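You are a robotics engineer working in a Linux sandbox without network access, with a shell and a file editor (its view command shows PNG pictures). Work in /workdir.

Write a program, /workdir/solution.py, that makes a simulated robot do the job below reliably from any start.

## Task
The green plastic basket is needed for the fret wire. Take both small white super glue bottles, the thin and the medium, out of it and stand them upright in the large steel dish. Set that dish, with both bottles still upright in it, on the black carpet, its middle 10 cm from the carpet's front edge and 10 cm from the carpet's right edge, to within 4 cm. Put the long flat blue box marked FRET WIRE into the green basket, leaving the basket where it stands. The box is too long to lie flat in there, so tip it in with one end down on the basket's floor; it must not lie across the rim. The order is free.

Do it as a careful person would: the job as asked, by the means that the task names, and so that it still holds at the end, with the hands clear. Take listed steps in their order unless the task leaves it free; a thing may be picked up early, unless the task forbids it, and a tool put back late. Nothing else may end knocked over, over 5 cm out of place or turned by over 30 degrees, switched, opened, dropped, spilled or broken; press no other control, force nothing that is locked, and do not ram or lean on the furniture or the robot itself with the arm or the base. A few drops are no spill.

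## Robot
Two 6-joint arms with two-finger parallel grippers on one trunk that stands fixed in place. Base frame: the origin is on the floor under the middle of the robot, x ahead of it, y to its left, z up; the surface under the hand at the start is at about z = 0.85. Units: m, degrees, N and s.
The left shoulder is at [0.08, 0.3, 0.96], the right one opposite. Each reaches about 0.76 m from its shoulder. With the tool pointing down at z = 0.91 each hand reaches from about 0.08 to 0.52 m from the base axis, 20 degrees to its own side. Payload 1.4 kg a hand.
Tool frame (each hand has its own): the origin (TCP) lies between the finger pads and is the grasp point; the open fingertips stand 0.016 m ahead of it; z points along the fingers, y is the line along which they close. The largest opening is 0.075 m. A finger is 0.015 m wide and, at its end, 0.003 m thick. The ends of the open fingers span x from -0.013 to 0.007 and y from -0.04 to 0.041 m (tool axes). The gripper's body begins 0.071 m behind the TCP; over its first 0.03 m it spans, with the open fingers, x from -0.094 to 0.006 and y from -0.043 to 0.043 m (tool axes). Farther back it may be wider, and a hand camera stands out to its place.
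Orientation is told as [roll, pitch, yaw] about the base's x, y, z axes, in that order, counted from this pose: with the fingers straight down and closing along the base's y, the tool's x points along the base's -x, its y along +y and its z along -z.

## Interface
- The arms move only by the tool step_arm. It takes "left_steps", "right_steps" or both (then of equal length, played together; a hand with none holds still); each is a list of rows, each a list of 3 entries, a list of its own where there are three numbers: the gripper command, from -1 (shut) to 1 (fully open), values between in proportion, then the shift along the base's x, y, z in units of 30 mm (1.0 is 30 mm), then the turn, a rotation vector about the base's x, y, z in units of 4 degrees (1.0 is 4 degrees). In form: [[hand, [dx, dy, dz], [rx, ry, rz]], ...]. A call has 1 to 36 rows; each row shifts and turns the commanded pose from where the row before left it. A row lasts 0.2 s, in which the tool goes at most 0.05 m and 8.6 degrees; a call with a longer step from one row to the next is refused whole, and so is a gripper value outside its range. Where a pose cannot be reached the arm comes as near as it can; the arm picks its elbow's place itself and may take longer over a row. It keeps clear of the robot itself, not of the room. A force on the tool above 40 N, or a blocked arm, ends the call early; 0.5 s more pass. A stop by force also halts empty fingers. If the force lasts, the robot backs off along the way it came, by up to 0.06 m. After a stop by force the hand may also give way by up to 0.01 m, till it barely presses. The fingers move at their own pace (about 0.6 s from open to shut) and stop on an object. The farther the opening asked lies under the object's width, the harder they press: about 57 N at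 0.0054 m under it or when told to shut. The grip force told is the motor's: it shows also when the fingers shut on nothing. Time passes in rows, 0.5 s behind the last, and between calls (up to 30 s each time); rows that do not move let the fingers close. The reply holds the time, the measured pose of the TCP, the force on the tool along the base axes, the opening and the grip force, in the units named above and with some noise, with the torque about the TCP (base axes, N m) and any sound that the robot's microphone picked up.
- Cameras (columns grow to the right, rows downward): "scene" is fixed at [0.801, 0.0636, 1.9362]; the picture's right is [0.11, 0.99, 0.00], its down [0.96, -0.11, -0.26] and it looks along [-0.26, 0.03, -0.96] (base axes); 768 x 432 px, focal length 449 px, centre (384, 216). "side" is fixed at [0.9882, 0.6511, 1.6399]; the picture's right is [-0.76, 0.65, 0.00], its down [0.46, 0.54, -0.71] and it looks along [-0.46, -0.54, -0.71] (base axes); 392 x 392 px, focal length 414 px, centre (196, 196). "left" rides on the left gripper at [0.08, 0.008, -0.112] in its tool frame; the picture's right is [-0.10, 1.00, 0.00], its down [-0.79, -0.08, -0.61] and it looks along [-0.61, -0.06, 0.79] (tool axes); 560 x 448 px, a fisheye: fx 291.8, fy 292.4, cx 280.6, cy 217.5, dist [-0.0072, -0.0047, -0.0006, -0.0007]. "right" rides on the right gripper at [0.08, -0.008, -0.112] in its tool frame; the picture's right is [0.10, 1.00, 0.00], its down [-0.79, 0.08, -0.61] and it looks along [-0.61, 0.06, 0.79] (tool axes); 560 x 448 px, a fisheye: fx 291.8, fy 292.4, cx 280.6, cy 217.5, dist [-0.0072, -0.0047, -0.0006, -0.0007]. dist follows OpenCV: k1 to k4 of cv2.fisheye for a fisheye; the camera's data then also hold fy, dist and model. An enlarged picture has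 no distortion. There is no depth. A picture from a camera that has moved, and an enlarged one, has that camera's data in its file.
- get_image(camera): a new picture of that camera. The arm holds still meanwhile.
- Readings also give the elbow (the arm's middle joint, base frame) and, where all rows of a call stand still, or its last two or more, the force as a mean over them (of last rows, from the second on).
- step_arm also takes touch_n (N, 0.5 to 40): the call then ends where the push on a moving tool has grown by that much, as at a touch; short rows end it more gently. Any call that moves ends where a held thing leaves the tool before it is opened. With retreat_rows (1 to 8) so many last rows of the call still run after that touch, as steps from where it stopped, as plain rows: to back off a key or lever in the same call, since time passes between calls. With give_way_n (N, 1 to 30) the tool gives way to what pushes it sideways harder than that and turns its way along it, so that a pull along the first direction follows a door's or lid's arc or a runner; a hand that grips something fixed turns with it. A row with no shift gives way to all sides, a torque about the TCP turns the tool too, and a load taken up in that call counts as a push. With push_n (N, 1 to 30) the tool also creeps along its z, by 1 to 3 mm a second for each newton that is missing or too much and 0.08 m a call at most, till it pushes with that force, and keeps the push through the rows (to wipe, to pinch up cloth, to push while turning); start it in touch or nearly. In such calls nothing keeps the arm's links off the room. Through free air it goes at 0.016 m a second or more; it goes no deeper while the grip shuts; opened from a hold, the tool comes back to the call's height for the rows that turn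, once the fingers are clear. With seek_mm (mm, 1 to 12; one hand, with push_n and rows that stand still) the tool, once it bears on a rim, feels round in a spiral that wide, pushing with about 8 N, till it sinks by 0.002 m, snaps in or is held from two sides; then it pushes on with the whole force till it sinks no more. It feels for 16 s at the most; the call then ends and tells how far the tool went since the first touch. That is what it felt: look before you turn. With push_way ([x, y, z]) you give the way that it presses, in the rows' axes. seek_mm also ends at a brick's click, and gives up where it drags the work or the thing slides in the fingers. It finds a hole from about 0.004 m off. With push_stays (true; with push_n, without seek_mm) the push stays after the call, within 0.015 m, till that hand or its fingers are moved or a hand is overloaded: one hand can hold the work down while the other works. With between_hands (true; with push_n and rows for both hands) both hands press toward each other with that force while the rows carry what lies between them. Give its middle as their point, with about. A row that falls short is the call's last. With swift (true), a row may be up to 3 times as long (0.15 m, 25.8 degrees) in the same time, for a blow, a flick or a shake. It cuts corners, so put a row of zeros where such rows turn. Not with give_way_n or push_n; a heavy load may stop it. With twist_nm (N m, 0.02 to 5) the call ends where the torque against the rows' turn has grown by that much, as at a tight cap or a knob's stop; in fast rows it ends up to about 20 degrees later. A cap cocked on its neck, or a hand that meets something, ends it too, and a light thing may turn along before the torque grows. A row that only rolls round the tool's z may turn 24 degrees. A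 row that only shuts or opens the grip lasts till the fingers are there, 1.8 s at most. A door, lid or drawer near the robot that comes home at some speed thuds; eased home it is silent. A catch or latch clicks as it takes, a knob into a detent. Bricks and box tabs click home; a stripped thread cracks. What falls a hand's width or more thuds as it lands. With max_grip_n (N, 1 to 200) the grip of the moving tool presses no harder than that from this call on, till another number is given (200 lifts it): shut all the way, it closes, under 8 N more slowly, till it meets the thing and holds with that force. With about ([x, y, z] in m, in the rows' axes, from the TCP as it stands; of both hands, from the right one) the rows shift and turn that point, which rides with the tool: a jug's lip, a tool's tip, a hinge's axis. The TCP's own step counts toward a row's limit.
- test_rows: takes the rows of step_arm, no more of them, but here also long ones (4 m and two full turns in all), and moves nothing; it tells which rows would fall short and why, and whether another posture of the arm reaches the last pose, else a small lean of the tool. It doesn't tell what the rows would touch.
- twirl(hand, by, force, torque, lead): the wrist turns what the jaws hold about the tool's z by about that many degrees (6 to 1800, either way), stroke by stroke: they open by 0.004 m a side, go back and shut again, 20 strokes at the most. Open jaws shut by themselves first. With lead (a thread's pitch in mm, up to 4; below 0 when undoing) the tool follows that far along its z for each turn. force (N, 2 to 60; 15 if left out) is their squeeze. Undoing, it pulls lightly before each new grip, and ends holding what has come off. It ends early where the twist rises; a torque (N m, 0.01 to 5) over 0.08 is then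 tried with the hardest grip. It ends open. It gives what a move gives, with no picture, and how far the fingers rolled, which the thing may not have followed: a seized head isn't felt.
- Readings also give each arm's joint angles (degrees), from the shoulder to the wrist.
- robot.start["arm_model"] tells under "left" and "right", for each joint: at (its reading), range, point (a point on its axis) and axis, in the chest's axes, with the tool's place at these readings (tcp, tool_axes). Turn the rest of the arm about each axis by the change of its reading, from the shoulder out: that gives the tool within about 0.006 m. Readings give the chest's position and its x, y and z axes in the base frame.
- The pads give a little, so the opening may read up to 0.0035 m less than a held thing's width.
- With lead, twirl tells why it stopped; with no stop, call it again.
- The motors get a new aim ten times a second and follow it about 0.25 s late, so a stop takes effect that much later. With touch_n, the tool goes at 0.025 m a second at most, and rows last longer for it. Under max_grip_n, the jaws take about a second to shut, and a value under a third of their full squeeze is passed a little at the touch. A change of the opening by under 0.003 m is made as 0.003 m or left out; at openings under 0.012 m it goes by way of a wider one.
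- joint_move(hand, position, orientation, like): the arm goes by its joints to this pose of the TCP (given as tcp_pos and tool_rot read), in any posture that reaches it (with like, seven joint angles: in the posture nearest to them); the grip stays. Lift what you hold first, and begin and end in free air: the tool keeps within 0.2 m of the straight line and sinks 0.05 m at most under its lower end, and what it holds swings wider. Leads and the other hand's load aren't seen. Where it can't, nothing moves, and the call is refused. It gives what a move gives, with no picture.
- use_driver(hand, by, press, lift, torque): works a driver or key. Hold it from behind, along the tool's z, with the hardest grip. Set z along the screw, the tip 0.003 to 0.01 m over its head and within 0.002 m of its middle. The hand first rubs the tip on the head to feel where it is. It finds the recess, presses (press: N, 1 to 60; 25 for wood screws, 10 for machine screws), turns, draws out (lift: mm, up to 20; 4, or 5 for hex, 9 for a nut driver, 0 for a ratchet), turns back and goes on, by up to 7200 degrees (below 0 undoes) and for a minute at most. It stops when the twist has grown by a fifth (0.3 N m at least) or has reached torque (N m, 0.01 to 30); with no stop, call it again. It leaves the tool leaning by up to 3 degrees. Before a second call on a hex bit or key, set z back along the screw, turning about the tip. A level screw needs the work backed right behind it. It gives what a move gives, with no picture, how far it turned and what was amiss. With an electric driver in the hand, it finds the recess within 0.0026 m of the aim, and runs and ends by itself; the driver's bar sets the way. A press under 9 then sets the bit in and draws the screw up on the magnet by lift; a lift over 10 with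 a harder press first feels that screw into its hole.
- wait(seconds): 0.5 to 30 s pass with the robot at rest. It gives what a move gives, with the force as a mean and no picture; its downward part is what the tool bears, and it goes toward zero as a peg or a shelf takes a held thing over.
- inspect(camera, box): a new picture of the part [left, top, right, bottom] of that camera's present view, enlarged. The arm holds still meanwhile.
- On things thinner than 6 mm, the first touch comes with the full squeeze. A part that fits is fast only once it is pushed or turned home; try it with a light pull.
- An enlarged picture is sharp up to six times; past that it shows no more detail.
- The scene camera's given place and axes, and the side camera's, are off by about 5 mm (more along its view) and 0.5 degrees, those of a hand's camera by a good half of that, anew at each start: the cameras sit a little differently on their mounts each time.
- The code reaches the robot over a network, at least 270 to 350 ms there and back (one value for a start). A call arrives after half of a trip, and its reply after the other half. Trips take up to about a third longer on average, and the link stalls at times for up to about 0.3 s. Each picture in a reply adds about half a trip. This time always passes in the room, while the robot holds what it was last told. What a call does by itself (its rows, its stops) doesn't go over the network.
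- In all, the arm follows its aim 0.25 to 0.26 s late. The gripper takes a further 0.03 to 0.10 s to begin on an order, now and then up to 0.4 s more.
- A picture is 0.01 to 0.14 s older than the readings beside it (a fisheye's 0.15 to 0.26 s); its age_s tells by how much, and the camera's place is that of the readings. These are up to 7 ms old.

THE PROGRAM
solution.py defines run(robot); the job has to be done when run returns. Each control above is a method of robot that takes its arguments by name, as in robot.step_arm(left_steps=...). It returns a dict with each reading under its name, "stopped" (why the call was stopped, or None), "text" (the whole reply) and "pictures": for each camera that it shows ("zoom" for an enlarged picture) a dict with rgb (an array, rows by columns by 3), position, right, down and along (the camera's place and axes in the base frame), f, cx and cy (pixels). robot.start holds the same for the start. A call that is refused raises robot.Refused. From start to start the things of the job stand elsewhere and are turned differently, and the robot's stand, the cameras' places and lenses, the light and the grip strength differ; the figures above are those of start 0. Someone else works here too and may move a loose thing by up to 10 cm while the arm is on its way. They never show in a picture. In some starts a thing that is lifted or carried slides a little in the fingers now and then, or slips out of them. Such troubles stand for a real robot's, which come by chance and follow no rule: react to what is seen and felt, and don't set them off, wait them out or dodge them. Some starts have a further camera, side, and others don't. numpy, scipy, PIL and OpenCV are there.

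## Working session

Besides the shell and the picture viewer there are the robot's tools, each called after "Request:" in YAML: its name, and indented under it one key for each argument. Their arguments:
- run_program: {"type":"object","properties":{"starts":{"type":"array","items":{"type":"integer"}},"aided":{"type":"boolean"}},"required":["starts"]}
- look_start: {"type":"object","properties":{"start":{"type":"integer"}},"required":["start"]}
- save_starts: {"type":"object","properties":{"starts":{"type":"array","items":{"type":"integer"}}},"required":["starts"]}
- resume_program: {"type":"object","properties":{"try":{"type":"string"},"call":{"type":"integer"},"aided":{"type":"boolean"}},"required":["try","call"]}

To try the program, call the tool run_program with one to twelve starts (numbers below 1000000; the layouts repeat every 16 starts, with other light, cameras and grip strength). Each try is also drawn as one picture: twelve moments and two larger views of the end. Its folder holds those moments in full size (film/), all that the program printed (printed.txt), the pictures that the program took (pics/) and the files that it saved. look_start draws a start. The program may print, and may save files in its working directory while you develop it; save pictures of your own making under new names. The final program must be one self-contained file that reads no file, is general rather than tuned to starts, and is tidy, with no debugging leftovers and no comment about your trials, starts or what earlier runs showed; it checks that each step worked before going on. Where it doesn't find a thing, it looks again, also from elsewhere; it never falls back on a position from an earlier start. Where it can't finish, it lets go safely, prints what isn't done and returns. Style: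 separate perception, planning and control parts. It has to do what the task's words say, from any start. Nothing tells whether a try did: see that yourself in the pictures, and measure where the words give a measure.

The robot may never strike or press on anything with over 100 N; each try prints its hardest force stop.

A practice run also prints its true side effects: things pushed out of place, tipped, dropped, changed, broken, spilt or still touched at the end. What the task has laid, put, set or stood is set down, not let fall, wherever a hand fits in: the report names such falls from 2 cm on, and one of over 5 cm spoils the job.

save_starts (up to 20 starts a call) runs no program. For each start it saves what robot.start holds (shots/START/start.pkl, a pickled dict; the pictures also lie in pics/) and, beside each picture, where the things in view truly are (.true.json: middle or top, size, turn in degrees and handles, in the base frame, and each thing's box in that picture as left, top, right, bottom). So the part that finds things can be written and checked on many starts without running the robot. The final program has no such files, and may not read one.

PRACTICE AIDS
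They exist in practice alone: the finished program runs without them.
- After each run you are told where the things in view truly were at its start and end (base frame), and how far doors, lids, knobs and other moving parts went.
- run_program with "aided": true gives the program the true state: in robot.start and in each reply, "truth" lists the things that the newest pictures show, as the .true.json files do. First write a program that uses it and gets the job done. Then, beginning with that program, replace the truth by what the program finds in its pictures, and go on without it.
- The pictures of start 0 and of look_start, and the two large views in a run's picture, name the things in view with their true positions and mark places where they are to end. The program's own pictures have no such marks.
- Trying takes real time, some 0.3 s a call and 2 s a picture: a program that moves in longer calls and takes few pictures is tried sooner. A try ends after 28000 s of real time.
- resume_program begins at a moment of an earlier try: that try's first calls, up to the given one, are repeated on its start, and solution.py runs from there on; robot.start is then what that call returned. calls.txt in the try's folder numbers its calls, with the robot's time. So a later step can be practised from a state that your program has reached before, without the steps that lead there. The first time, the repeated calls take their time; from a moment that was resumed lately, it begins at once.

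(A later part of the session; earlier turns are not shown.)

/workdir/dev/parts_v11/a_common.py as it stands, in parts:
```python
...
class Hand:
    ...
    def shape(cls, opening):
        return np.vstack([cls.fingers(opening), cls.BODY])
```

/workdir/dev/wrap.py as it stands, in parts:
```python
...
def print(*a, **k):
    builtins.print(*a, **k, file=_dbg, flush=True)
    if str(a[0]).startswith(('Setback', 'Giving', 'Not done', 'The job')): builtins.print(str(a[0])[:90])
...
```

Request:
run_program:
  starts: [256,257,258,259,260,261,262,263]

```text
start 256: the program ran to its end; ended at 417 s after 185 calls; force stops 0; side effects: none; picture: runs/036_start256/film.png
truly, at the start (base frame, m): thin super glue bottle middle [0.502, 0.14, 0.883], turned -90.0 degrees; parts dish top [0.523, -0.156, 0.864], turned 4.0 degrees; medium super glue bottle middle [0.502, 0.08, 0.883], turned -90.0 degrees; steel parts dish middle [0.523, -0.156, 0.871], turned 4.0 degrees; black bench carpet top [0.79, 0.3, 0.856], turned -90.0 degrees; fret wire box middle [0.486, 0.401, 0.857], turned 96.0 degrees; used battery box middle [0.502, 0.11, 0.885], turned -90.0 degrees; glue nozzle cap middle [0.502, 0.14, 0.94], turned -90.0 degrees; glue nozzle cap middle [0.502, 0.08, 0.938], turned -90.0 degrees
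truly, at the end (base frame, m): thin super glue bottle middle [0.744, 0.157, 0.899], turned -50.0 degrees; parts dish top [0.728, 0.184, 0.87], turned 10.0 degrees; medium super glue bottle middle [0.724, 0.209, 0.899], turned -71.0 degrees; steel parts dish middle [0.728, 0.184, 0.877], turned 10.0 degrees; black bench carpet top [0.79, 0.3, 0.856], turned -90.0 degrees; fret wire box middle [0.502, 0.099, 0.899], turned 0.0 degrees; used battery box middle [0.502, 0.11, 0.885], turned -90.0 degrees
truly, parts that move: multimeter dial turns from 0 (shut) to 180 (open) degrees: 0 at the start, 0 to 0 on the way, 0 at the end
The job is done.

start 257: the program ran to its end; ended at 412 s after 184 calls; force stops 0; side effects: none; picture: runs/036_start257/film.png
truly, at the start (base frame, m): thin super glue bottle middle [0.502, -0.008, 0.883], turned -90.0 degrees; parts dish top [0.565, -0.23, 0.864], turned -26.0 degrees; medium super glue bottle middle [0.502, -0.068, 0.883], turned -90.0 degrees; steel parts dish middle [0.565, -0.23, 0.871], turned -26.0 degrees; black bench carpet top [0.79, 0.3, 0.856], turned -90.0 degrees; fret wire box middle [0.467, 0.331, 0.857], turned 121.0 degrees; used battery box middle [0.502, -0.038, 0.885], turned -90.0 degrees; glue nozzle cap middle [0.502, -0.068, 0.938], turned -90.0 degrees; glue nozzle cap middle [0.502, -0.008, 0.94], turned -90.0 degrees
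truly, at the end (base frame, m): thin super glue bottle middle [0.74, 0.165, 0.899], turned 172.0 degrees; parts dish top [0.738, 0.189, 0.87], turned -31.0 degrees; medium super glue bottle middle [0.75, 0.21, 0.899], turned 174.0 degrees; steel parts dish middle [0.738, 0.189, 0.877], turned -31.0 degrees; black bench carpet top [0.79, 0.3, 0.856], turned -90.0 degrees; fret wire box middle [0.503, -0.049, 0.899], turned 0.0 degrees; used battery box middle [0.502, -0.038, 0.885], turned -90.0 degrees
truly, parts that move: multimeter dial turns from 0 (shut) to 180 (open) degrees: 0 at the start, 0 to 0 on the way, 0 at the end
The job is done.

start 258: the program ran to its end; ended at 431 s after 187 calls; force stops 0; side effects: none; picture: runs/036_start258/film.png
truly, at the start (base frame, m): thin super glue bottle middle [0.502, 0.019, 0.883], turned -90.0 degrees; parts dish top [0.521, -0.212, 0.864], turned 84.0 degrees; medium super glue bottle middle [0.502, -0.041, 0.883], turned -90.0 degrees; steel parts dish middle [0.521, -0.212, 0.871], turned 84.0 degrees; black bench carpet top [0.79, 0.25, 0.856], turned -90.0 degrees; fret wire box middle [0.428, 0.27, 0.857], turned 156.0 degrees; used battery box middle [0.502, -0.011, 0.885], turned -90.0 degrees; glue nozzle cap middle [0.502, -0.041, 0.938], turned -90.0 degrees; glue nozzle cap middle [0.502, 0.019, 0.94], turned -90.0 degrees
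truly, at the end (base frame, m): thin super glue bottle middle [0.721, 0.167, 0.899], turned -55.0 degrees; parts dish top [0.725, 0.135, 0.87], turned 86.0 degrees; medium super glue bottle middle [0.718, 0.106, 0.899], turned -19.0 degrees; steel parts dish middle [0.725, 0.135, 0.877], turned 86.0 degrees; black bench carpet top [0.79, 0.25, 0.856], turned -90.0 degrees; fret wire box middle [0.501, -0.023, 0.899], turned 0.0 degrees; used battery box middle [0.502, -0.011, 0.885], turned -90.0 degrees
truly, parts that move: multimeter dial turns from 0 (shut) to 180 (open) degrees: 0 at the start, 0 to 0 on the way, 0 at the end
The job is done.

start 259: the program ran to its end; ended at 376 s after 186 calls; force stops 0; side effects: none; picture: runs/036_start259/film.png
truly, at the start (base frame, m): thin super glue bottle middle [0.452, 0.127, 0.883], turned -90.0 degrees; parts dish top [0.492, -0.186, 0.864], turned 12.0 degrees; medium super glue bottle middle [0.452, 0.067, 0.883], turned -90.0 degrees; steel parts dish middle [0.492, -0.186, 0.871], turned 12.0 degrees; black bench carpet top [0.74, 0.25, 0.856], turned -90.0 degrees; fret wire box middle [0.472, 0.317, 0.857], turned -165.0 degrees; used battery box middle [0.452, 0.097, 0.885], turned -90.0 degrees; glue nozzle cap middle [0.452, 0.127, 0.94], turned -90.0 degrees; glue nozzle cap middle [0.452, 0.067, 0.938], turned -90.0 degrees
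truly, at the end (base frame, m): thin super glue bottle middle [0.673, 0.168, 0.899], turned -64.0 degrees; parts dish top [0.678, 0.139, 0.87], turned 10.0 degrees; medium super glue bottle middle [0.675, 0.106, 0.899], turned -7.0 degrees; steel parts dish middle [0.678, 0.139, 0.877], turned 10.0 degrees; black bench carpet top [0.74, 0.25, 0.856], turned -90.0 degrees; fret wire box middle [0.451, 0.086, 0.899], turned 180.0 degrees; used battery box middle [0.452, 0.097, 0.885], turned -90.0 degrees
The job is done.

start 260: the program ran to its end; ended at 411 s after 186 calls; force stops 0; side effects: none; picture: runs/036_start260/film.png
truly, at the start (base frame, m): thin super glue bottle middle [0.452, 0.117, 0.883], turned -90.0 degrees; parts dish top [0.488, -0.188, 0.864], turned -38.0 degrees; medium super glue bottle middle [0.452, 0.057, 0.883], turned -90.0 degrees; steel parts dish middle [0.488, -0.188, 0.871], turned -38.0 degrees; black bench carpet top [0.74, 0.35, 0.856], turned -90.0 degrees; fret wire box middle [0.459, 0.398, 0.857], turned 169.0 degrees; used battery box middle [0.452, 0.087, 0.885], turned -90.0 degrees; glue nozzle cap middle [0.452, 0.117, 0.94], turned -90.0 degrees; glue nozzle cap middle [0.452, 0.057, 0.938], turned -90.0 degrees
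truly, at the end (base frame, m): thin super glue bottle middle [0.696, 0.258, 0.899], turned -59.0 degrees; parts dish top [0.686, 0.234, 0.87], turned -40.0 degrees; medium super glue bottle middle [0.677, 0.204, 0.899], turned -32.0 degrees; steel parts dish middle [0.686, 0.234, 0.877], turned -40.0 degrees; black bench carpet top [0.74, 0.35, 0.856], turned -90.0 degrees; fret wire box middle [0.452, 0.076, 0.899], turned 0.0 degrees; used battery box middle [0.452, 0.087, 0.885], turned -90.0 degrees
truly, parts that move: multimeter dial turns from 0 (shut) to 180 (open) degrees: 0 at the start, 0 to 0 on the way, 0 at the end
The job is done.

start 261: the program ran to its end; ended at 313 s after 147 calls; force stops 0; side effects: none; picture: runs/036_start261/film.png
truly, at the start (base frame, m): thin super glue bottle middle [0.452, 0.186, 0.883], turned -90.0 degrees; parts dish top [0.468, -0.002, 0.864], turned 175.0 degrees; medium super glue bottle middle [0.452, 0.126, 0.883], turned -90.0 degrees; steel parts dish middle [0.468, -0.002, 0.871], turned 175.0 degrees; black bench carpet top [0.74, 0.35, 0.856], turned -90.0 degrees; fret wire box middle [0.35, 0.52, 0.857], turned -172.0 degrees; used battery box middle [0.452, 0.156, 0.885], turned -90.0 degrees; glue nozzle cap middle [0.452, 0.186, 0.94], turned -90.0 degrees; glue nozzle cap middle [0.452, 0.126, 0.938], turned -90.0 degrees
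truly, at the end (base frame, m): thin super glue bottle middle [0.68, 0.264, 0.899], turned -44.0 degrees; parts dish top [0.685, 0.238, 0.87], turned 178.0 degrees; medium super glue bottle middle [0.698, 0.207, 0.899], turned 7.0 degrees; steel parts dish middle [0.685, 0.238, 0.877], turned 178.0 degrees; black bench carpet top [0.74, 0.35, 0.856], turned -90.0 degrees; fret wire box middle [0.452, 0.145, 0.899], turned 0.0 degrees; used battery box middle [0.452, 0.156, 0.885], turned -90.0 degrees
truly, parts that move: multimeter dial turns from 0 (shut) to 180 (open) degrees: 0 at the start, 0 to 0 on the way, 0 at the end
The job is done.

start 262: the program ran to its end; ended at 447 s after 200 calls; force stops 0; side effects: none; picture: runs/036_start262/film.png
truly, at the start (base frame, m): thin super glue bottle middle [0.452, 0.12, 0.883], turned -90.0 degrees; parts dish top [0.489, -0.209, 0.864], turned -40.0 degrees; medium super glue bottle middle [0.452, 0.06, 0.883], turned -90.0 degrees; steel parts dish middle [0.489, -0.209, 0.871], turned -40.0 degrees; black bench carpet top [0.74, 0.3, 0.856], turned -90.0 degrees; fret wire box middle [0.386, 0.456, 0.857], turned -16.0 degrees; used battery box middle [0.452, 0.09, 0.885], turned -90.0 degrees; glue nozzle cap middle [0.452, 0.12, 0.94], turned -90.0 degrees; glue nozzle cap middle [0.452, 0.06, 0.938], turned -90.0 degrees
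truly, at the end (base frame, m): thin super glue bottle middle [0.684, 0.207, 0.899], turned -71.0 degrees; parts dish top [0.685, 0.182, 0.87], turned -43.0 degrees; medium super glue bottle middle [0.681, 0.152, 0.899], turned -14.0 degrees; steel parts dish middle [0.685, 0.182, 0.877], turned -43.0 degrees; black bench carpet top [0.74, 0.3, 0.856], turned -90.0 degrees; fret wire box middle [0.451, 0.079, 0.899], turned -180.0 degrees; used battery box middle [0.452, 0.09, 0.885], turned -90.0 degrees
Setback: the dish is not where it was seen.
The job is done.

start 263: the program ran to its end; ended at 442 s after 203 calls; force stops 0; side effects: none; picture: runs/036_start263/film.png
truly, at the start (base frame, m): thin super glue bottle middle [0.452, 0.011, 0.883], turned -90.0 degrees; parts dish top [0.511, -0.243, 0.864], turned 2.0 degrees; medium super glue bottle middle [0.452, -0.049, 0.883], turned -90.0 degrees; steel parts dish middle [0.511, -0.243, 0.871], turned 2.0 degrees; black bench carpet top [0.74, 0.1, 0.856], turned -90.0 degrees; fret wire box middle [0.388, 0.135, 0.857], turned -94.0 degrees; used battery box middle [0.452, -0.019, 0.885], turned -90.0 degrees; glue nozzle cap middle [0.452, -0.049, 0.938], turned -90.0 degrees; glue nozzle cap middle [0.452, 0.011, 0.94], turned -90.0 degrees
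truly, at the end (base frame, m): thin super glue bottle middle [0.678, -0.049, 0.899], turned -144.0 degrees; parts dish top [0.682, -0.016, 0.87], turned -1.0 degrees; medium super glue bottle middle [0.693, 0.009, 0.899], turned 148.0 degrees; steel parts dish middle [0.682, -0.016, 0.877], turned -1.0 degrees; black bench carpet top [0.74, 0.1, 0.856], turned -90.0 degrees; fret wire box middle [0.454, -0.03, 0.899], turned 180.0 degrees; used battery box middle [0.452, -0.019, 0.885], turned -90.0 degrees
truly, parts that move: multimeter dial turns from 0 (shut) to 180 (open) degrees: 0 at the start, 0 to 0 on the way, 0 at the end
Setback: the box has slid in the fingers.
The job is done.
```

```bash
cd /workdir && python3 - <<'E'
import cv2, numpy as np, glob
d='runs/035_start252/'
ims=[cv2.imread(d+'pics/'+n) for n in ('007_zoom.png','008_zoom.png','034_zoom.png','035_zoom.png')]
ims=[cv2.resize(i,(320,320)) for i in ims]
f=[cv2.imread(d+'film/'+n) for n in ('02_80s.png','03_92s.png')]
print(f[0].shape)
h,w=f[0].shape[:2]
f=[cv2.resize(i[int(h*0.05):int(h*0.6),int(w*0.3):int(w*0.62)],(640,620)) for i in f]
cv2.imwrite('pics/v.png',np.vstack([np.hstack(ims),np.hstack(f)]))
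E
cat runs/035_start252/printed.txt; ls runs/036_start256/pics | tail -12
```

```text
(400, 640, 3)
Setback: the right arm stopped in row 23 (right hand): the held thing left the tool; the commanded pose is now the measured one.
The job is done.
198_left.json
198_left.png
199_left.json
199_left.png
216_scene.json
216_scene.png
217_zoom.json
217_zoom.png
218_zoom.json
218_zoom.png
219_zoom.json
219_zoom.png
```

View /workdir/pics/v.png

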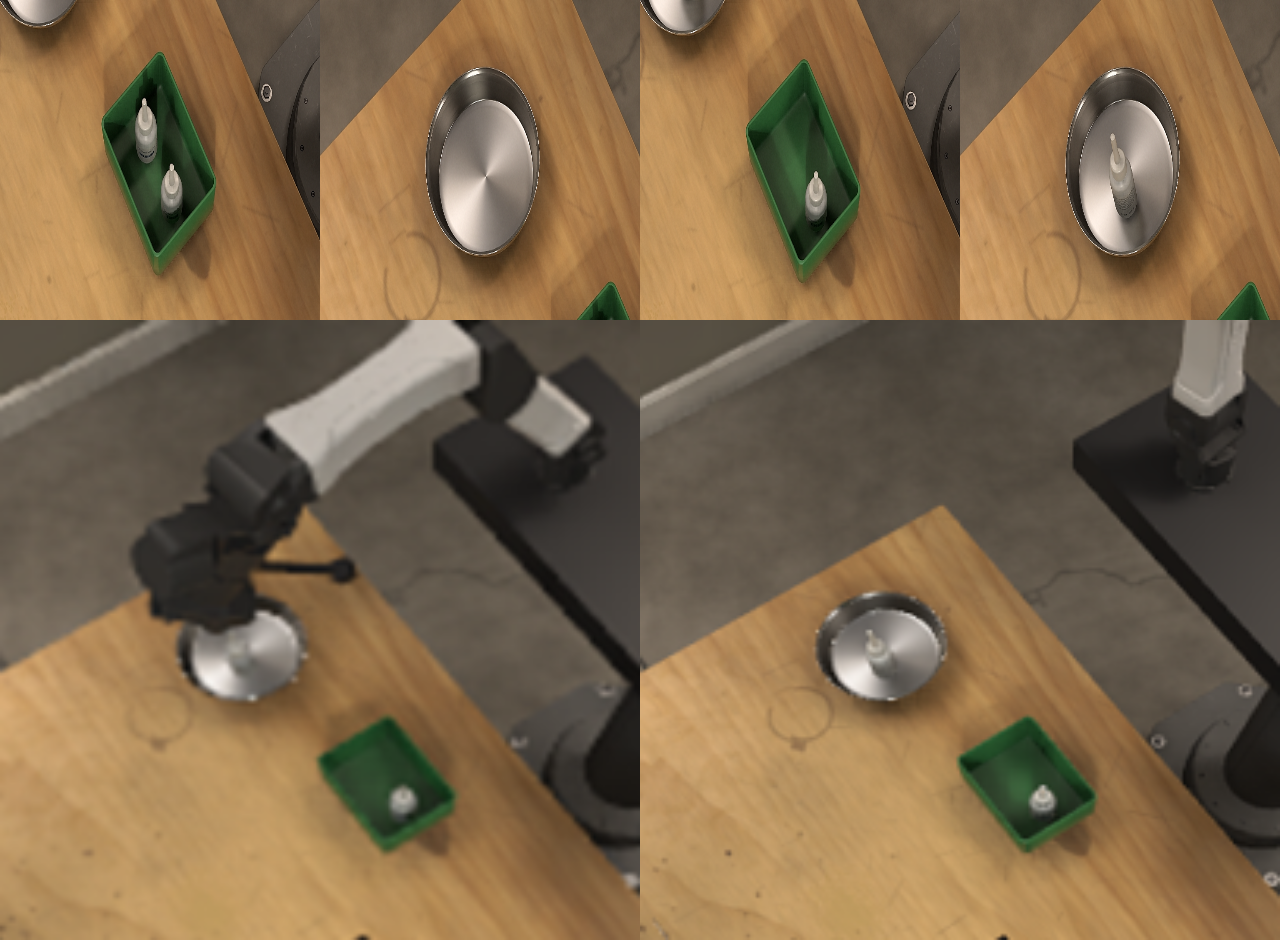

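```bash
cd /workdir && python3 - <<'E'
import cv2, numpy as np, glob
# (carpet top x,y), dish end, basket start, basket end
T={248:((.79,.3),(.727,.191),(.502,.13),(.502,.13)),249:((.74,.3),(.689,.184),(.452,.038),(.452,.038)),
250:((.74,.3),(.677,.182),(.452,-.094),(.452,-.094)),251:((.74,.3),(.673,.179),(.452,.071),(.452,.071)),
252:((.79,.3),(.728,.181),(.502,-.051),(.502,-.051)),253:((.79,.15),(.718,.027),(.502,.034),(.505,.031)),
254:((.79,.3),(.733,.191),(.502,-.107),(.502,-.107)),255:((.79,.3),(.735,.191),(.502,-.037),(.503,-.037)),
256:((.79,.3),(.728,.184),(.502,.11),(.502,.11)),257:((.79,.3),(.738,.189),(.502,-.038),(.502,-.038)),
258:((.79,.25),(.725,.135),(.502,-.011),(.502,-.011)),259:((.74,.25),(.678,.139),(.452,.097),(.452,.097)),
260:((.74,.35),(.686,.234),(.452,.087),(.452,.087)),261:((.74,.35),(.685,.238),(.452,.156),(.452,.156)),
262:((.74,.3),(.685,.182),(.452,.09),(.452,.09)),263:((.74,.1),(.682,-.016),(.452,-.019),(.452,-.019))}
tiles=[]
for s,(c,d,b0,b1) in T.items():
    print(s,'dish off %.0f mm, basket moved %.0f mm'%(1000*np.hypot(d[0]-c[0]+.06,d[1]-c[1]+.12),1000*np.hypot(*np.subtract(b1,b0))))
    p=glob.glob('runs/03[56]_start%d/pics/'%s)[0]
    names=sorted(glob.glob(p+'*.png')); i=max(k for k,n in enumerate(names) if n.endswith('scene.png'))
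    t=np.hstack([cv2.resize(cv2.imread(n),(190,220)) for n in names[i+1:i+3]])
    cv2.putText(t,str(s),(4,18),0,0.6,(0,255,255),2); tiles.append(t)
cv2.imwrite('pics/v.png',np.vstack([np.hstack(tiles[i:i+4]) for i in range(0,16,4)]))
E
cmp solution.py runs/036_start263/solution.py && echo same; grep -n -i "debug\|truth\|open(\"\|pickle\|start [0-9]\|TODO" solution.py; grep -n "print(" solution.py
```

```text
248 dish off 11 mm, basket moved 0 mm
249 dish off 10 mm, basket moved 0 mm
250 dish off 4 mm, basket moved 0 mm
251 dish off 7 mm, basket moved 0 mm
252 dish off 2 mm, basket moved 0 mm
253 dish off 12 mm, basket moved 4 mm
254 dish off 11 mm, basket moved 0 mm
255 dish off 12 mm, basket moved 1 mm
256 dish off 4 mm, basket moved 0 mm
257 dish off 12 mm, basket moved 0 mm
258 dish off 7 mm, basket moved 0 mm
259 dish off 9 mm, basket moved 0 mm
260 dish off 7 mm, basket moved 0 mm
261 dish off 9 mm, basket moved 0 mm
262 dish off 5 mm, basket moved 0 mm
263 dish off 4 mm, basket moved 0 mm
same
2032:            print(f"Setback: {setback}.")
2060:        print(f"Giving up: {refusal}.")
2063:    print("Not done: " + "; ".join(left) + "." if left else "The job is done.")
```

View /workdir/pics/v.png

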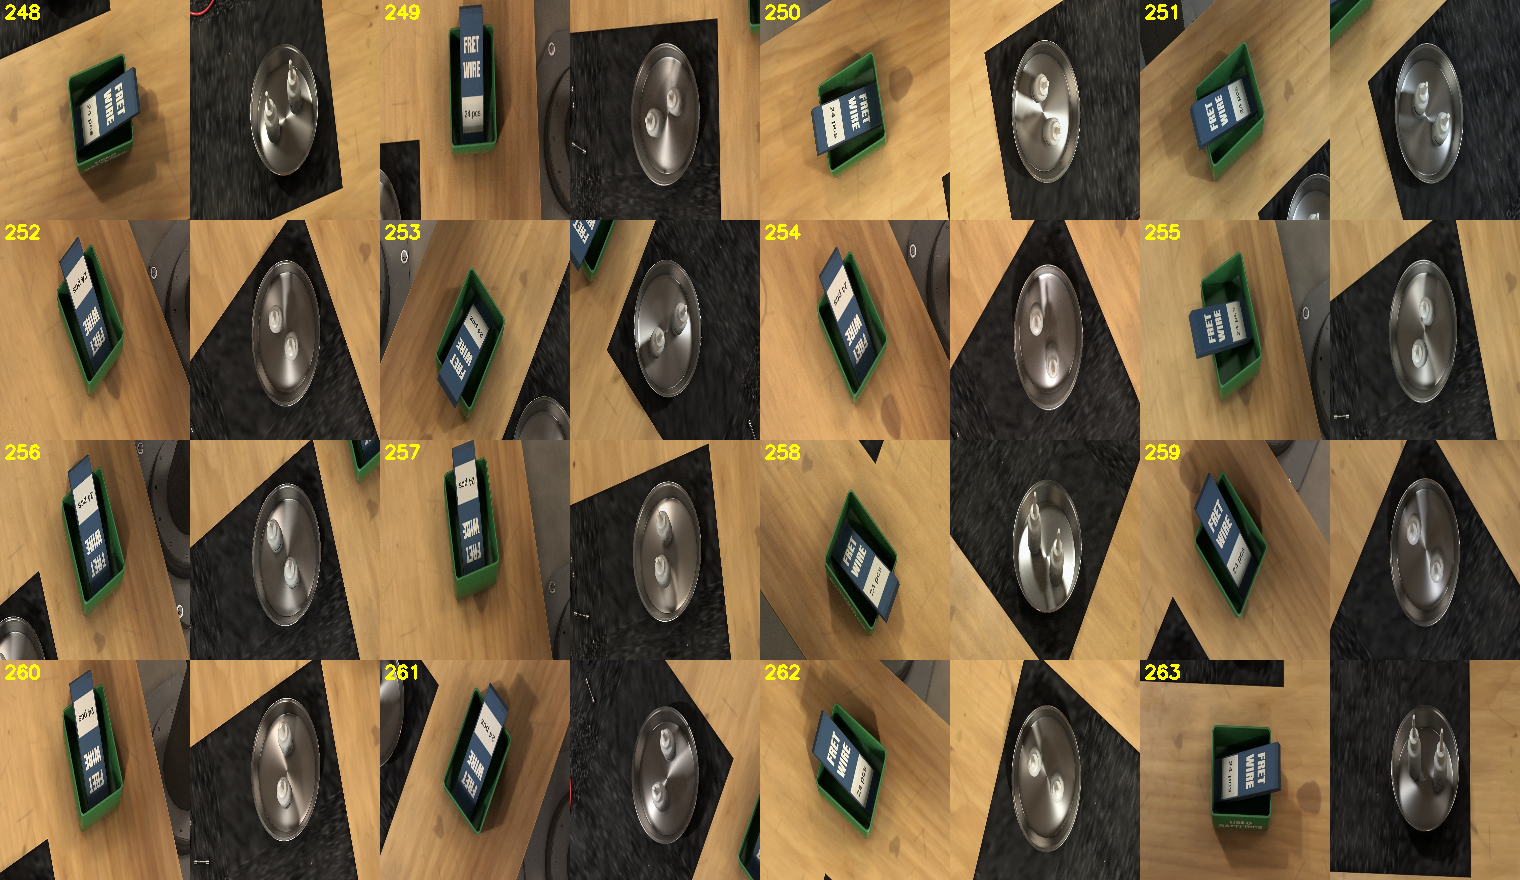

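Request:
run_program:
  starts: [264,265,266,267,268,269,270,271,272,273,274,275]

```text
start 264: the program ran to its end; ended at 486 s after 196 calls; force stops 0; side effects: none; picture: runs/037_start264/film.png
truly, at the start (base frame, m): thin super glue bottle middle [0.502, 0.16, 0.883], turned -90.0 degrees; parts dish top [0.55, -0.054, 0.864], turned 153.0 degrees; medium super glue bottle middle [0.502, 0.1, 0.883], turned -90.0 degrees; steel parts dish middle [0.55, -0.054, 0.871], turned 153.0 degrees; black bench carpet top [0.79, 0.3, 0.856], turned -90.0 degrees; fret wire box middle [0.439, 0.499, 0.857], turned -73.0 degrees; used battery box middle [0.502, 0.13, 0.885], turned -90.0 degrees; glue nozzle cap middle [0.502, 0.16, 0.94], turned -90.0 degrees; glue nozzle cap middle [0.502, 0.1, 0.938], turned -90.0 degrees
truly, at the end (base frame, m): thin super glue bottle middle [0.724, 0.208, 0.899], turned -46.0 degrees; parts dish top [0.727, 0.184, 0.87], turned 160.0 degrees; medium super glue bottle middle [0.728, 0.157, 0.899], turned -5.0 degrees; steel parts dish middle [0.727, 0.184, 0.877], turned 160.0 degrees; black bench carpet top [0.79, 0.3, 0.856], turned -90.0 degrees; fret wire box middle [0.502, 0.119, 0.899], turned 180.0 degrees; used battery box middle [0.502, 0.13, 0.885], turned -90.0 degrees
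truly, parts that move: multimeter dial turns from 0 (shut) to 180 (open) degrees: 0 at the start, 0 to 0 on the way, 0 at the end
Setback: the dish is not where it was seen.
The job is done.

start 265: the program ran to its end; ended at 349 s after 148 calls; force stops 0; side effects: none; picture: runs/037_start265/film.png
truly, at the start (base frame, m): thin super glue bottle middle [0.452, 0.068, 0.883], turned -90.0 degrees; parts dish top [0.477, -0.186, 0.864], turned 146.0 degrees; medium super glue bottle middle [0.452, 0.008, 0.883], turned -90.0 degrees; steel parts dish middle [0.477, -0.186, 0.871], turned 146.0 degrees; black bench carpet top [0.74, 0.3, 0.856], turned -90.0 degrees; fret wire box middle [0.401, 0.411, 0.857], turned -118.0 degrees; used battery box middle [0.452, 0.038, 0.885], turned -90.0 degrees; glue nozzle cap middle [0.452, 0.068, 0.94], turned -90.0 degrees; glue nozzle cap middle [0.452, 0.008, 0.938], turned -90.0 degrees
truly, at the end (base frame, m): thin super glue bottle middle [0.668, 0.176, 0.899], turned 150.0 degrees; parts dish top [0.689, 0.185, 0.87], turned 152.0 degrees; medium super glue bottle middle [0.714, 0.2, 0.899], turned 174.0 degrees; steel parts dish middle [0.689, 0.185, 0.877], turned 152.0 degrees; black bench carpet top [0.74, 0.3, 0.856], turned -90.0 degrees; fret wire box middle [0.452, 0.027, 0.899], turned 180.0 degrees; used battery box middle [0.453, 0.038, 0.885], turned -90.0 degrees
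truly, parts that move: multimeter dial turns from 0 (shut) to 180 (open) degrees: 0 at the start, 0 to 0 on the way, 0 at the end
The job is done.

start 266: the program ran to its end; ended at 468 s after 184 calls; force stops 0; side effects: none; picture: runs/037_start266/film.png
truly, at the start (base frame, m): thin super glue bottle middle [0.452, -0.064, 0.883], turned -90.0 degrees; parts dish top [0.492, -0.374, 0.864], turned -20.0 degrees; medium super glue bottle middle [0.452, -0.124, 0.883], turned -90.0 degrees; steel parts dish middle [0.492, -0.374, 0.871], turned -20.0 degrees; black bench carpet top [0.74, 0.3, 0.856], turned -90.0 degrees; fret wire box middle [0.536, 0.145, 0.857], turned 6.0 degrees; used battery box middle [0.452, -0.094, 0.885], turned -90.0 degrees; glue nozzle cap middle [0.452, -0.124, 0.938], turned -90.0 degrees; glue nozzle cap middle [0.452, -0.064, 0.94], turned -90.0 degrees
truly, at the end (base frame, m): thin super glue bottle middle [0.668, 0.168, 0.899], turned 148.0 degrees; parts dish top [0.684, 0.185, 0.87], turned -17.0 degrees; medium super glue bottle middle [0.705, 0.208, 0.899], turned 164.0 degrees; steel parts dish middle [0.684, 0.185, 0.877], turned -17.0 degrees; black bench carpet top [0.74, 0.3, 0.856], turned -90.0 degrees; fret wire box middle [0.454, -0.105, 0.899], turned 0.0 degrees; used battery box middle [0.452, -0.094, 0.885], turned -90.0 degrees
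truly, parts that move: multimeter dial turns from 0 (shut) to 180 (open) degrees: 0 at the start, 0 to 0 on the way, 0 at the end
The job is done.

start 267: the program ran to its end; ended at 344 s after 149 calls; force stops 0; side effects: none; picture: runs/037_start267/film.png
truly, at the start (base frame, m): thin super glue bottle middle [0.452, 0.101, 0.883], turned -90.0 degrees; parts dish top [0.513, -0.152, 0.864], turned -93.0 degrees; medium super glue bottle middle [0.452, 0.041, 0.883], turned -90.0 degrees; steel parts dish middle [0.513, -0.152, 0.871], turned -93.0 degrees; black bench carpet top [0.74, 0.3, 0.856], turned -90.0 degrees; fret wire box middle [0.489, 0.271, 0.857], turned -162.0 degrees; used battery box middle [0.452, 0.071, 0.885], turned -90.0 degrees; glue nozzle cap middle [0.452, 0.101, 0.94], turned -90.0 degrees; glue nozzle cap middle [0.452, 0.041, 0.938], turned -90.0 degrees
truly, at the end (base frame, m): thin super glue bottle middle [0.649, 0.168, 0.899], turned 153.0 degrees; parts dish top [0.672, 0.182, 0.87], turned -88.0 degrees; medium super glue bottle middle [0.701, 0.195, 0.899], turned 156.0 degrees; steel parts dish middle [0.672, 0.182, 0.877], turned -88.0 degrees; black bench carpet top [0.74, 0.3, 0.856], turned -90.0 degrees; fret wire box middle [0.45, 0.06, 0.899], turned 180.0 degrees; used battery box middle [0.452, 0.071, 0.885], turned -90.0 degrees
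truly, parts that move: multimeter dial turns from 0 (shut) to 180 (open) degrees: 0 at the start, 0 to 0 on the way, 0 at the end
The job is done.

start 268: the program ran to its end; ended at 1711 s after 612 calls; force stops 0; side effects: glue tipped; picture: runs/037_start268/film.png
truly, at the start (base frame, m): thin super glue bottle middle [0.502, -0.021, 0.883], turned -90.0 degrees; parts dish top [0.532, -0.298, 0.864], turned -40.0 degrees; medium super glue bottle middle [0.502, -0.081, 0.883], turned -90.0 degrees; steel parts dish middle [0.532, -0.298, 0.871], turned -40.0 degrees; black bench carpet top [0.79, 0.3, 0.856], turned -90.0 degrees; fret wire box middle [0.475, 0.324, 0.857], turned 171.0 degrees; used battery box middle [0.502, -0.051, 0.885], turned -90.0 degrees; glue nozzle cap middle [0.502, -0.081, 0.938], turned -90.0 degrees; glue nozzle cap middle [0.502, -0.021, 0.94], turned -90.0 degrees
truly, at the end (base frame, m): thin super glue bottle middle [0.543, 0.194, 0.893], turned 98.0 degrees; parts dish top [0.555, 0.175, 0.864], turned -37.0 degrees; medium super glue bottle middle [0.669, 0.02, 0.864], turned 92.0 degrees; steel parts dish middle [0.555, 0.175, 0.871], turned -37.0 degrees; black bench carpet top [0.79, 0.3, 0.856], turned -90.0 degrees; fret wire box middle [0.523, -0.054, 0.908], turned -90.0 degrees; used battery box middle [0.502, -0.053, 0.885], turned -90.0 degrees
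truly, parts that move: multimeter dial turns from 0 (shut) to 180 (open) degrees: 0 at the start, 0 to 0 on the way, 0 at the end; soldering heat dial turns from -120 (shut) to 120 (open) degrees: -0 at the start, -0 to -0 on the way, -0 at the end
Setback: the fingers missed the bottle.
Setback: the left arm stopped in row 18 (left hand): the held thing left the tool; the commanded pose is now the measured one.
Setback: the left arm cannot reach the pose.
Setback: the left arm cannot reach the pose.
Setback: the left arm cannot reach the pose.
Setback: the left arm stopped in row 4 (left hand): the held thing left the tool; the commanded pose is now the measured one.
Setback: the left arm stopped in row 36 (left hand): the held thing left the tool; the commanded pose is now the measured one.
Setback: the left arm stopped in row 1 (left hand): the held thing left the tool; the commanded pose is now the measured one.
Not done: both bottles upright in the dish; the dish at its place on the carpet.

start 269: the program ran to its end; ended at 464 s after 206 calls; force stops 0; side effects: none; picture: runs/037_start269/film.png
truly, at the start (base frame, m): thin super glue bottle middle [0.502, 0.064, 0.883], turned -90.0 degrees; parts dish top [0.526, -0.225, 0.864], turned -166.0 degrees; medium super glue bottle middle [0.502, 0.004, 0.883], turned -90.0 degrees; steel parts dish middle [0.526, -0.225, 0.871], turned -166.0 degrees; black bench carpet top [0.79, 0.15, 0.856], turned -90.0 degrees; fret wire box middle [0.553, 0.217, 0.857], turned -140.0 degrees; used battery box middle [0.502, 0.034, 0.885], turned -90.0 degrees; glue nozzle cap middle [0.502, 0.064, 0.94], turned -90.0 degrees; glue nozzle cap middle [0.502, 0.004, 0.938], turned -90.0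 degrees
truly, at the end (base frame, m): thin super glue bottle middle [0.708, 0.01, 0.899], turned 154.0 degrees; parts dish top [0.719, 0.034, 0.87], turned -167.0 degrees; medium super glue bottle middle [0.724, 0.065, 0.899], turned 165.0 degrees; steel parts dish middle [0.719, 0.034, 0.877], turned -167.0 degrees; black bench carpet top [0.79, 0.15, 0.856], turned -90.0 degrees; fret wire box middle [0.502, 0.021, 0.899], turned 180.0 degrees; used battery box middle [0.504, 0.032, 0.885], turned -90.0 degrees
truly, parts that move: multimeter dial turns from 0 (shut) to 180 (open) degrees: 0 at the start, 0 to 0 on the way, 0 at the end
Setback: the right arm stopped in row 6 (right hand): the held thing left the tool; the commanded pose is now the measured one.
Setback: the left arm stopped in row 4 (left hand): the held thing left the tool; the commanded pose is now the measured one.
The job is done.

start 270: the program ran to its end; ended at 437 s after 188 calls; force stops 0; side effects: none; picture: runs/037_start270/film.png
truly, at the start (base frame, m): thin super glue bottle middle [0.502, -0.077, 0.883], turned -90.0 degrees; parts dish top [0.536, -0.38, 0.864], turned 81.0 degrees; medium super glue bottle middle [0.502, -0.137, 0.883], turned -90.0 degrees; steel parts dish middle [0.536, -0.38, 0.871], turned 81.0 degrees; black bench carpet top [0.79, 0.3, 0.856], turned -90.0 degrees; fret wire box middle [0.453, 0.235, 0.857], turned 128.0 degrees; used battery box middle [0.502, -0.107, 0.885], turned -90.0 degrees; glue nozzle cap middle [0.502, -0.137, 0.938], turned -90.0 degrees; glue nozzle cap middle [0.502, -0.077, 0.94], turned -90.0 degrees
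truly, at the end (base frame, m): thin super glue bottle middle [0.721, 0.21, 0.899], turned -162.0 degrees; parts dish top [0.728, 0.184, 0.87], turned 72.0 degrees; medium super glue bottle middle [0.736, 0.154, 0.899], turned -101.0 degrees; steel parts dish middle [0.728, 0.184, 0.877], turned 72.0 degrees; black bench carpet top [0.79, 0.3, 0.856], turned -90.0 degrees; fret wire box middle [0.503, -0.118, 0.899], turned 0.0 degrees; used battery box middle [0.502, -0.107, 0.885], turned -90.0 degrees
The job is done.

start 271: the program ran to its end; ended at 408 s after 181 calls; force stops 0; side effects: none; picture: runs/037_start271/film.png
truly, at the start (base frame, m): thin super glue bottle middle [0.502, -0.007, 0.883], turned -90.0 degrees; parts dish top [0.57, -0.24, 0.864], turned 162.0 degrees; medium super glue bottle middle [0.502, -0.067, 0.883], turned -90.0 degrees; steel parts dish middle [0.57, -0.24, 0.871], turned 162.0 degrees; black bench carpet top [0.79, 0.3, 0.856], turned -90.0 degrees; fret wire box middle [0.448, 0.27, 0.857], turned -122.0 degrees; used battery box middle [0.502, -0.037, 0.885], turned -90.0 degrees; glue nozzle cap middle [0.502, -0.067, 0.938], turned -90.0 degrees; glue nozzle cap middle [0.502, -0.007, 0.94], turned -90.0 degrees
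truly, at the end (base frame, m): thin super glue bottle middle [0.745, 0.165, 0.899], turned -152.0 degrees; parts dish top [0.731, 0.182, 0.87], turned -145.0 degrees; medium super glue bottle middle [0.711, 0.207, 0.899], turned -103.0 degrees; steel parts dish middle [0.731, 0.182, 0.877], turned -145.0 degrees; black bench carpet top [0.79, 0.3, 0.856], turned -90.0 degrees; fret wire box middle [0.523, -0.039, 0.908], turned -90.0 degrees; used battery box middle [0.502, -0.037, 0.885], turned -90.0 degrees
truly, parts that move: multimeter dial turns from 0 (shut) to 180 (open) degrees: 0 at the start, 0 to 0 on the way, 0 at the end
The job is done.

start 272: the program ran to its end; ended at 420 s after 186 calls; force stops 0; side effects: none; picture: runs/037_start272/film.png
truly, at the start (base frame, m): thin super glue bottle middle [0.502, 0.14, 0.883], turned -90.0 degrees; parts dish top [0.523, -0.156, 0.864], turned 4.0 degrees; medium super glue bottle middle [0.502, 0.08, 0.883], turned -90.0 degrees; steel parts dish middle [0.523, -0.156, 0.871], turned 4.0 degrees; black bench carpet top [0.79, 0.3, 0.856], turned -90.0 degrees; fret wire box middle [0.486, 0.401, 0.857], turned 96.0 degrees; used battery box middle [0.502, 0.11, 0.885], turned -90.0 degrees; glue nozzle cap middle [0.502, 0.14, 0.94], turned -90.0 degrees; glue nozzle cap middle [0.502, 0.08, 0.938], turned -90.0 degrees
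truly, at the end (base frame, m): thin super glue bottle middle [0.722, 0.216, 0.899], turned -76.0 degrees; parts dish top [0.727, 0.186, 0.87], turned 8.0 degrees; medium super glue bottle middle [0.73, 0.152, 0.899], turned -5.0 degrees; steel parts dish middle [0.727, 0.186, 0.877], turned 8.0 degrees; black bench carpet top [0.79, 0.3, 0.856], turned -90.0 degrees; fret wire box middle [0.5, 0.099, 0.899], turned 0.0 degrees; used battery box middle [0.502, 0.11, 0.885], turned -90.0 degrees
The job is done.

start 273: the program ran to its end; ended at 617 s after 270 calls; force stops 0; side effects: none; picture: runs/037_start273/film.png
truly, at the start (base frame, m): thin super glue bottle middle [0.502, -0.008, 0.883], turned -90.0 degrees; parts dish top [0.565, -0.23, 0.864], turned -26.0 degrees; medium super glue bottle middle [0.502, -0.068, 0.883], turned -90.0 degrees; steel parts dish middle [0.565, -0.23, 0.871], turned -26.0 degrees; black bench carpet top [0.79, 0.3, 0.856], turned -90.0 degrees; fret wire box middle [0.467, 0.331, 0.857], turned 121.0 degrees; used battery box middle [0.502, -0.038, 0.885], turned -90.0 degrees; glue nozzle cap middle [0.502, -0.068, 0.938], turned -90.0 degrees; glue nozzle cap middle [0.502, -0.008, 0.94], turned -90.0 degrees
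truly, at the end (base frame, m): thin super glue bottle middle [0.751, 0.164, 0.899], turned -103.0 degrees; parts dish top [0.735, 0.187, 0.87], turned -8.0 degrees; medium super glue bottle middle [0.719, 0.209, 0.899], turned -162.0 degrees; steel parts dish middle [0.735, 0.187, 0.877], turned -8.0 degrees; black bench carpet top [0.79, 0.3, 0.856], turned -90.0 degrees; fret wire box middle [0.507, -0.049, 0.899], turned 0.0 degrees; used battery box middle [0.502, -0.038, 0.885], turned -90.0 degrees
truly, parts that move: multimeter dial turns from 0 (shut) to 180 (open) degrees: 0 at the start, 0 to 0 on the way, 0 at the end
Setback: the left arm stopped in row 12 (left hand): the held thing left the tool; the commanded pose is now the measured one.
Setback: the box has slid in the fingers.
The job is done.

start 274: the program ran to its end; ended at 430 s after 185 calls; force stops 0; side effects: none; picture: runs/037_start274/film.png
truly, at the start (base frame, m): thin super glue bottle middle [0.502, 0.019, 0.883], turned -90.0 degrees; parts dish top [0.521, -0.212, 0.864], turned 84.0 degrees; medium super glue bottle middle [0.502, -0.041, 0.883], turned -90.0 degrees; steel parts dish middle [0.521, -0.212, 0.871], turned 84.0 degrees; black bench carpet top [0.79, 0.25, 0.856], turned -90.0 degrees; fret wire box middle [0.428, 0.27, 0.857], turned 156.0 degrees; used battery box middle [0.502, -0.011, 0.885], turned -90.0 degrees; glue nozzle cap middle [0.502, -0.041, 0.938], turned -90.0 degrees; glue nozzle cap middle [0.502, 0.019, 0.94], turned -90.0 degrees
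truly, at the end (base frame, m): thin super glue bottle middle [0.737, 0.177, 0.899], turned -69.0 degrees; parts dish top [0.737, 0.144, 0.87], turned 84.0 degrees; medium super glue bottle middle [0.726, 0.122, 0.899], turned -35.0 degrees; steel parts dish middle [0.737, 0.144, 0.877], turned 84.0 degrees; black bench carpet top [0.79, 0.25, 0.856], turned -90.0 degrees; fret wire box middle [0.523, -0.017, 0.908], turned 90.0 degrees; used battery box middle [0.502, -0.012, 0.885], turned -90.0 degrees
truly, parts that move: multimeter dial turns from 0 (shut) to 180 (open) degrees: 0 at the start, 0 to 0 on the way, 0 at the end
The job is done.

start 275: the program ran to its end; ended at 396 s after 180 calls; force stops 0; side effects: none; picture: runs/037_start275/film.png
truly, at the start (base frame, m): thin super glue bottle middle [0.452, 0.127, 0.883], turned -90.0 degrees; parts dish top [0.492, -0.186, 0.864], turned 12.0 degrees; medium super glue bottle middle [0.452, 0.067, 0.883], turned -90.0 degrees; steel parts dish middle [0.492, -0.186, 0.871], turned 12.0 degrees; black bench carpet top [0.74, 0.25, 0.856], turned -90.0 degrees; fret wire box middle [0.472, 0.317, 0.857], turned -165.0 degrees; used battery box middle [0.452, 0.097, 0.885], turned -90.0 degrees; glue nozzle cap middle [0.452, 0.127, 0.94], turned -90.0 degrees; glue nozzle cap middle [0.452, 0.067, 0.938], turned -90.0 degrees
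truly, at the end (base frame, m): thin super glue bottle middle [0.686, 0.159, 0.899], turned -61.0 degrees; parts dish top [0.685, 0.132, 0.87], turned 21.0 degrees; medium super glue bottle middle [0.674, 0.1, 0.899], turned -13.0 degrees; steel parts dish middle [0.685, 0.132, 0.877], turned 21.0 degrees; black bench carpet top [0.74, 0.25, 0.856], turned -90.0 degrees; fret wire box middle [0.451, 0.086, 0.899], turned 180.0 degrees; used battery box middle [0.452, 0.097, 0.885], turned -90.0 degrees
truly, parts that move: multimeter dial turns from 0 (shut) to 180 (open) degrees: 0 at the start, 0 to 0 on the way, 0 at the end
The job is done.
```

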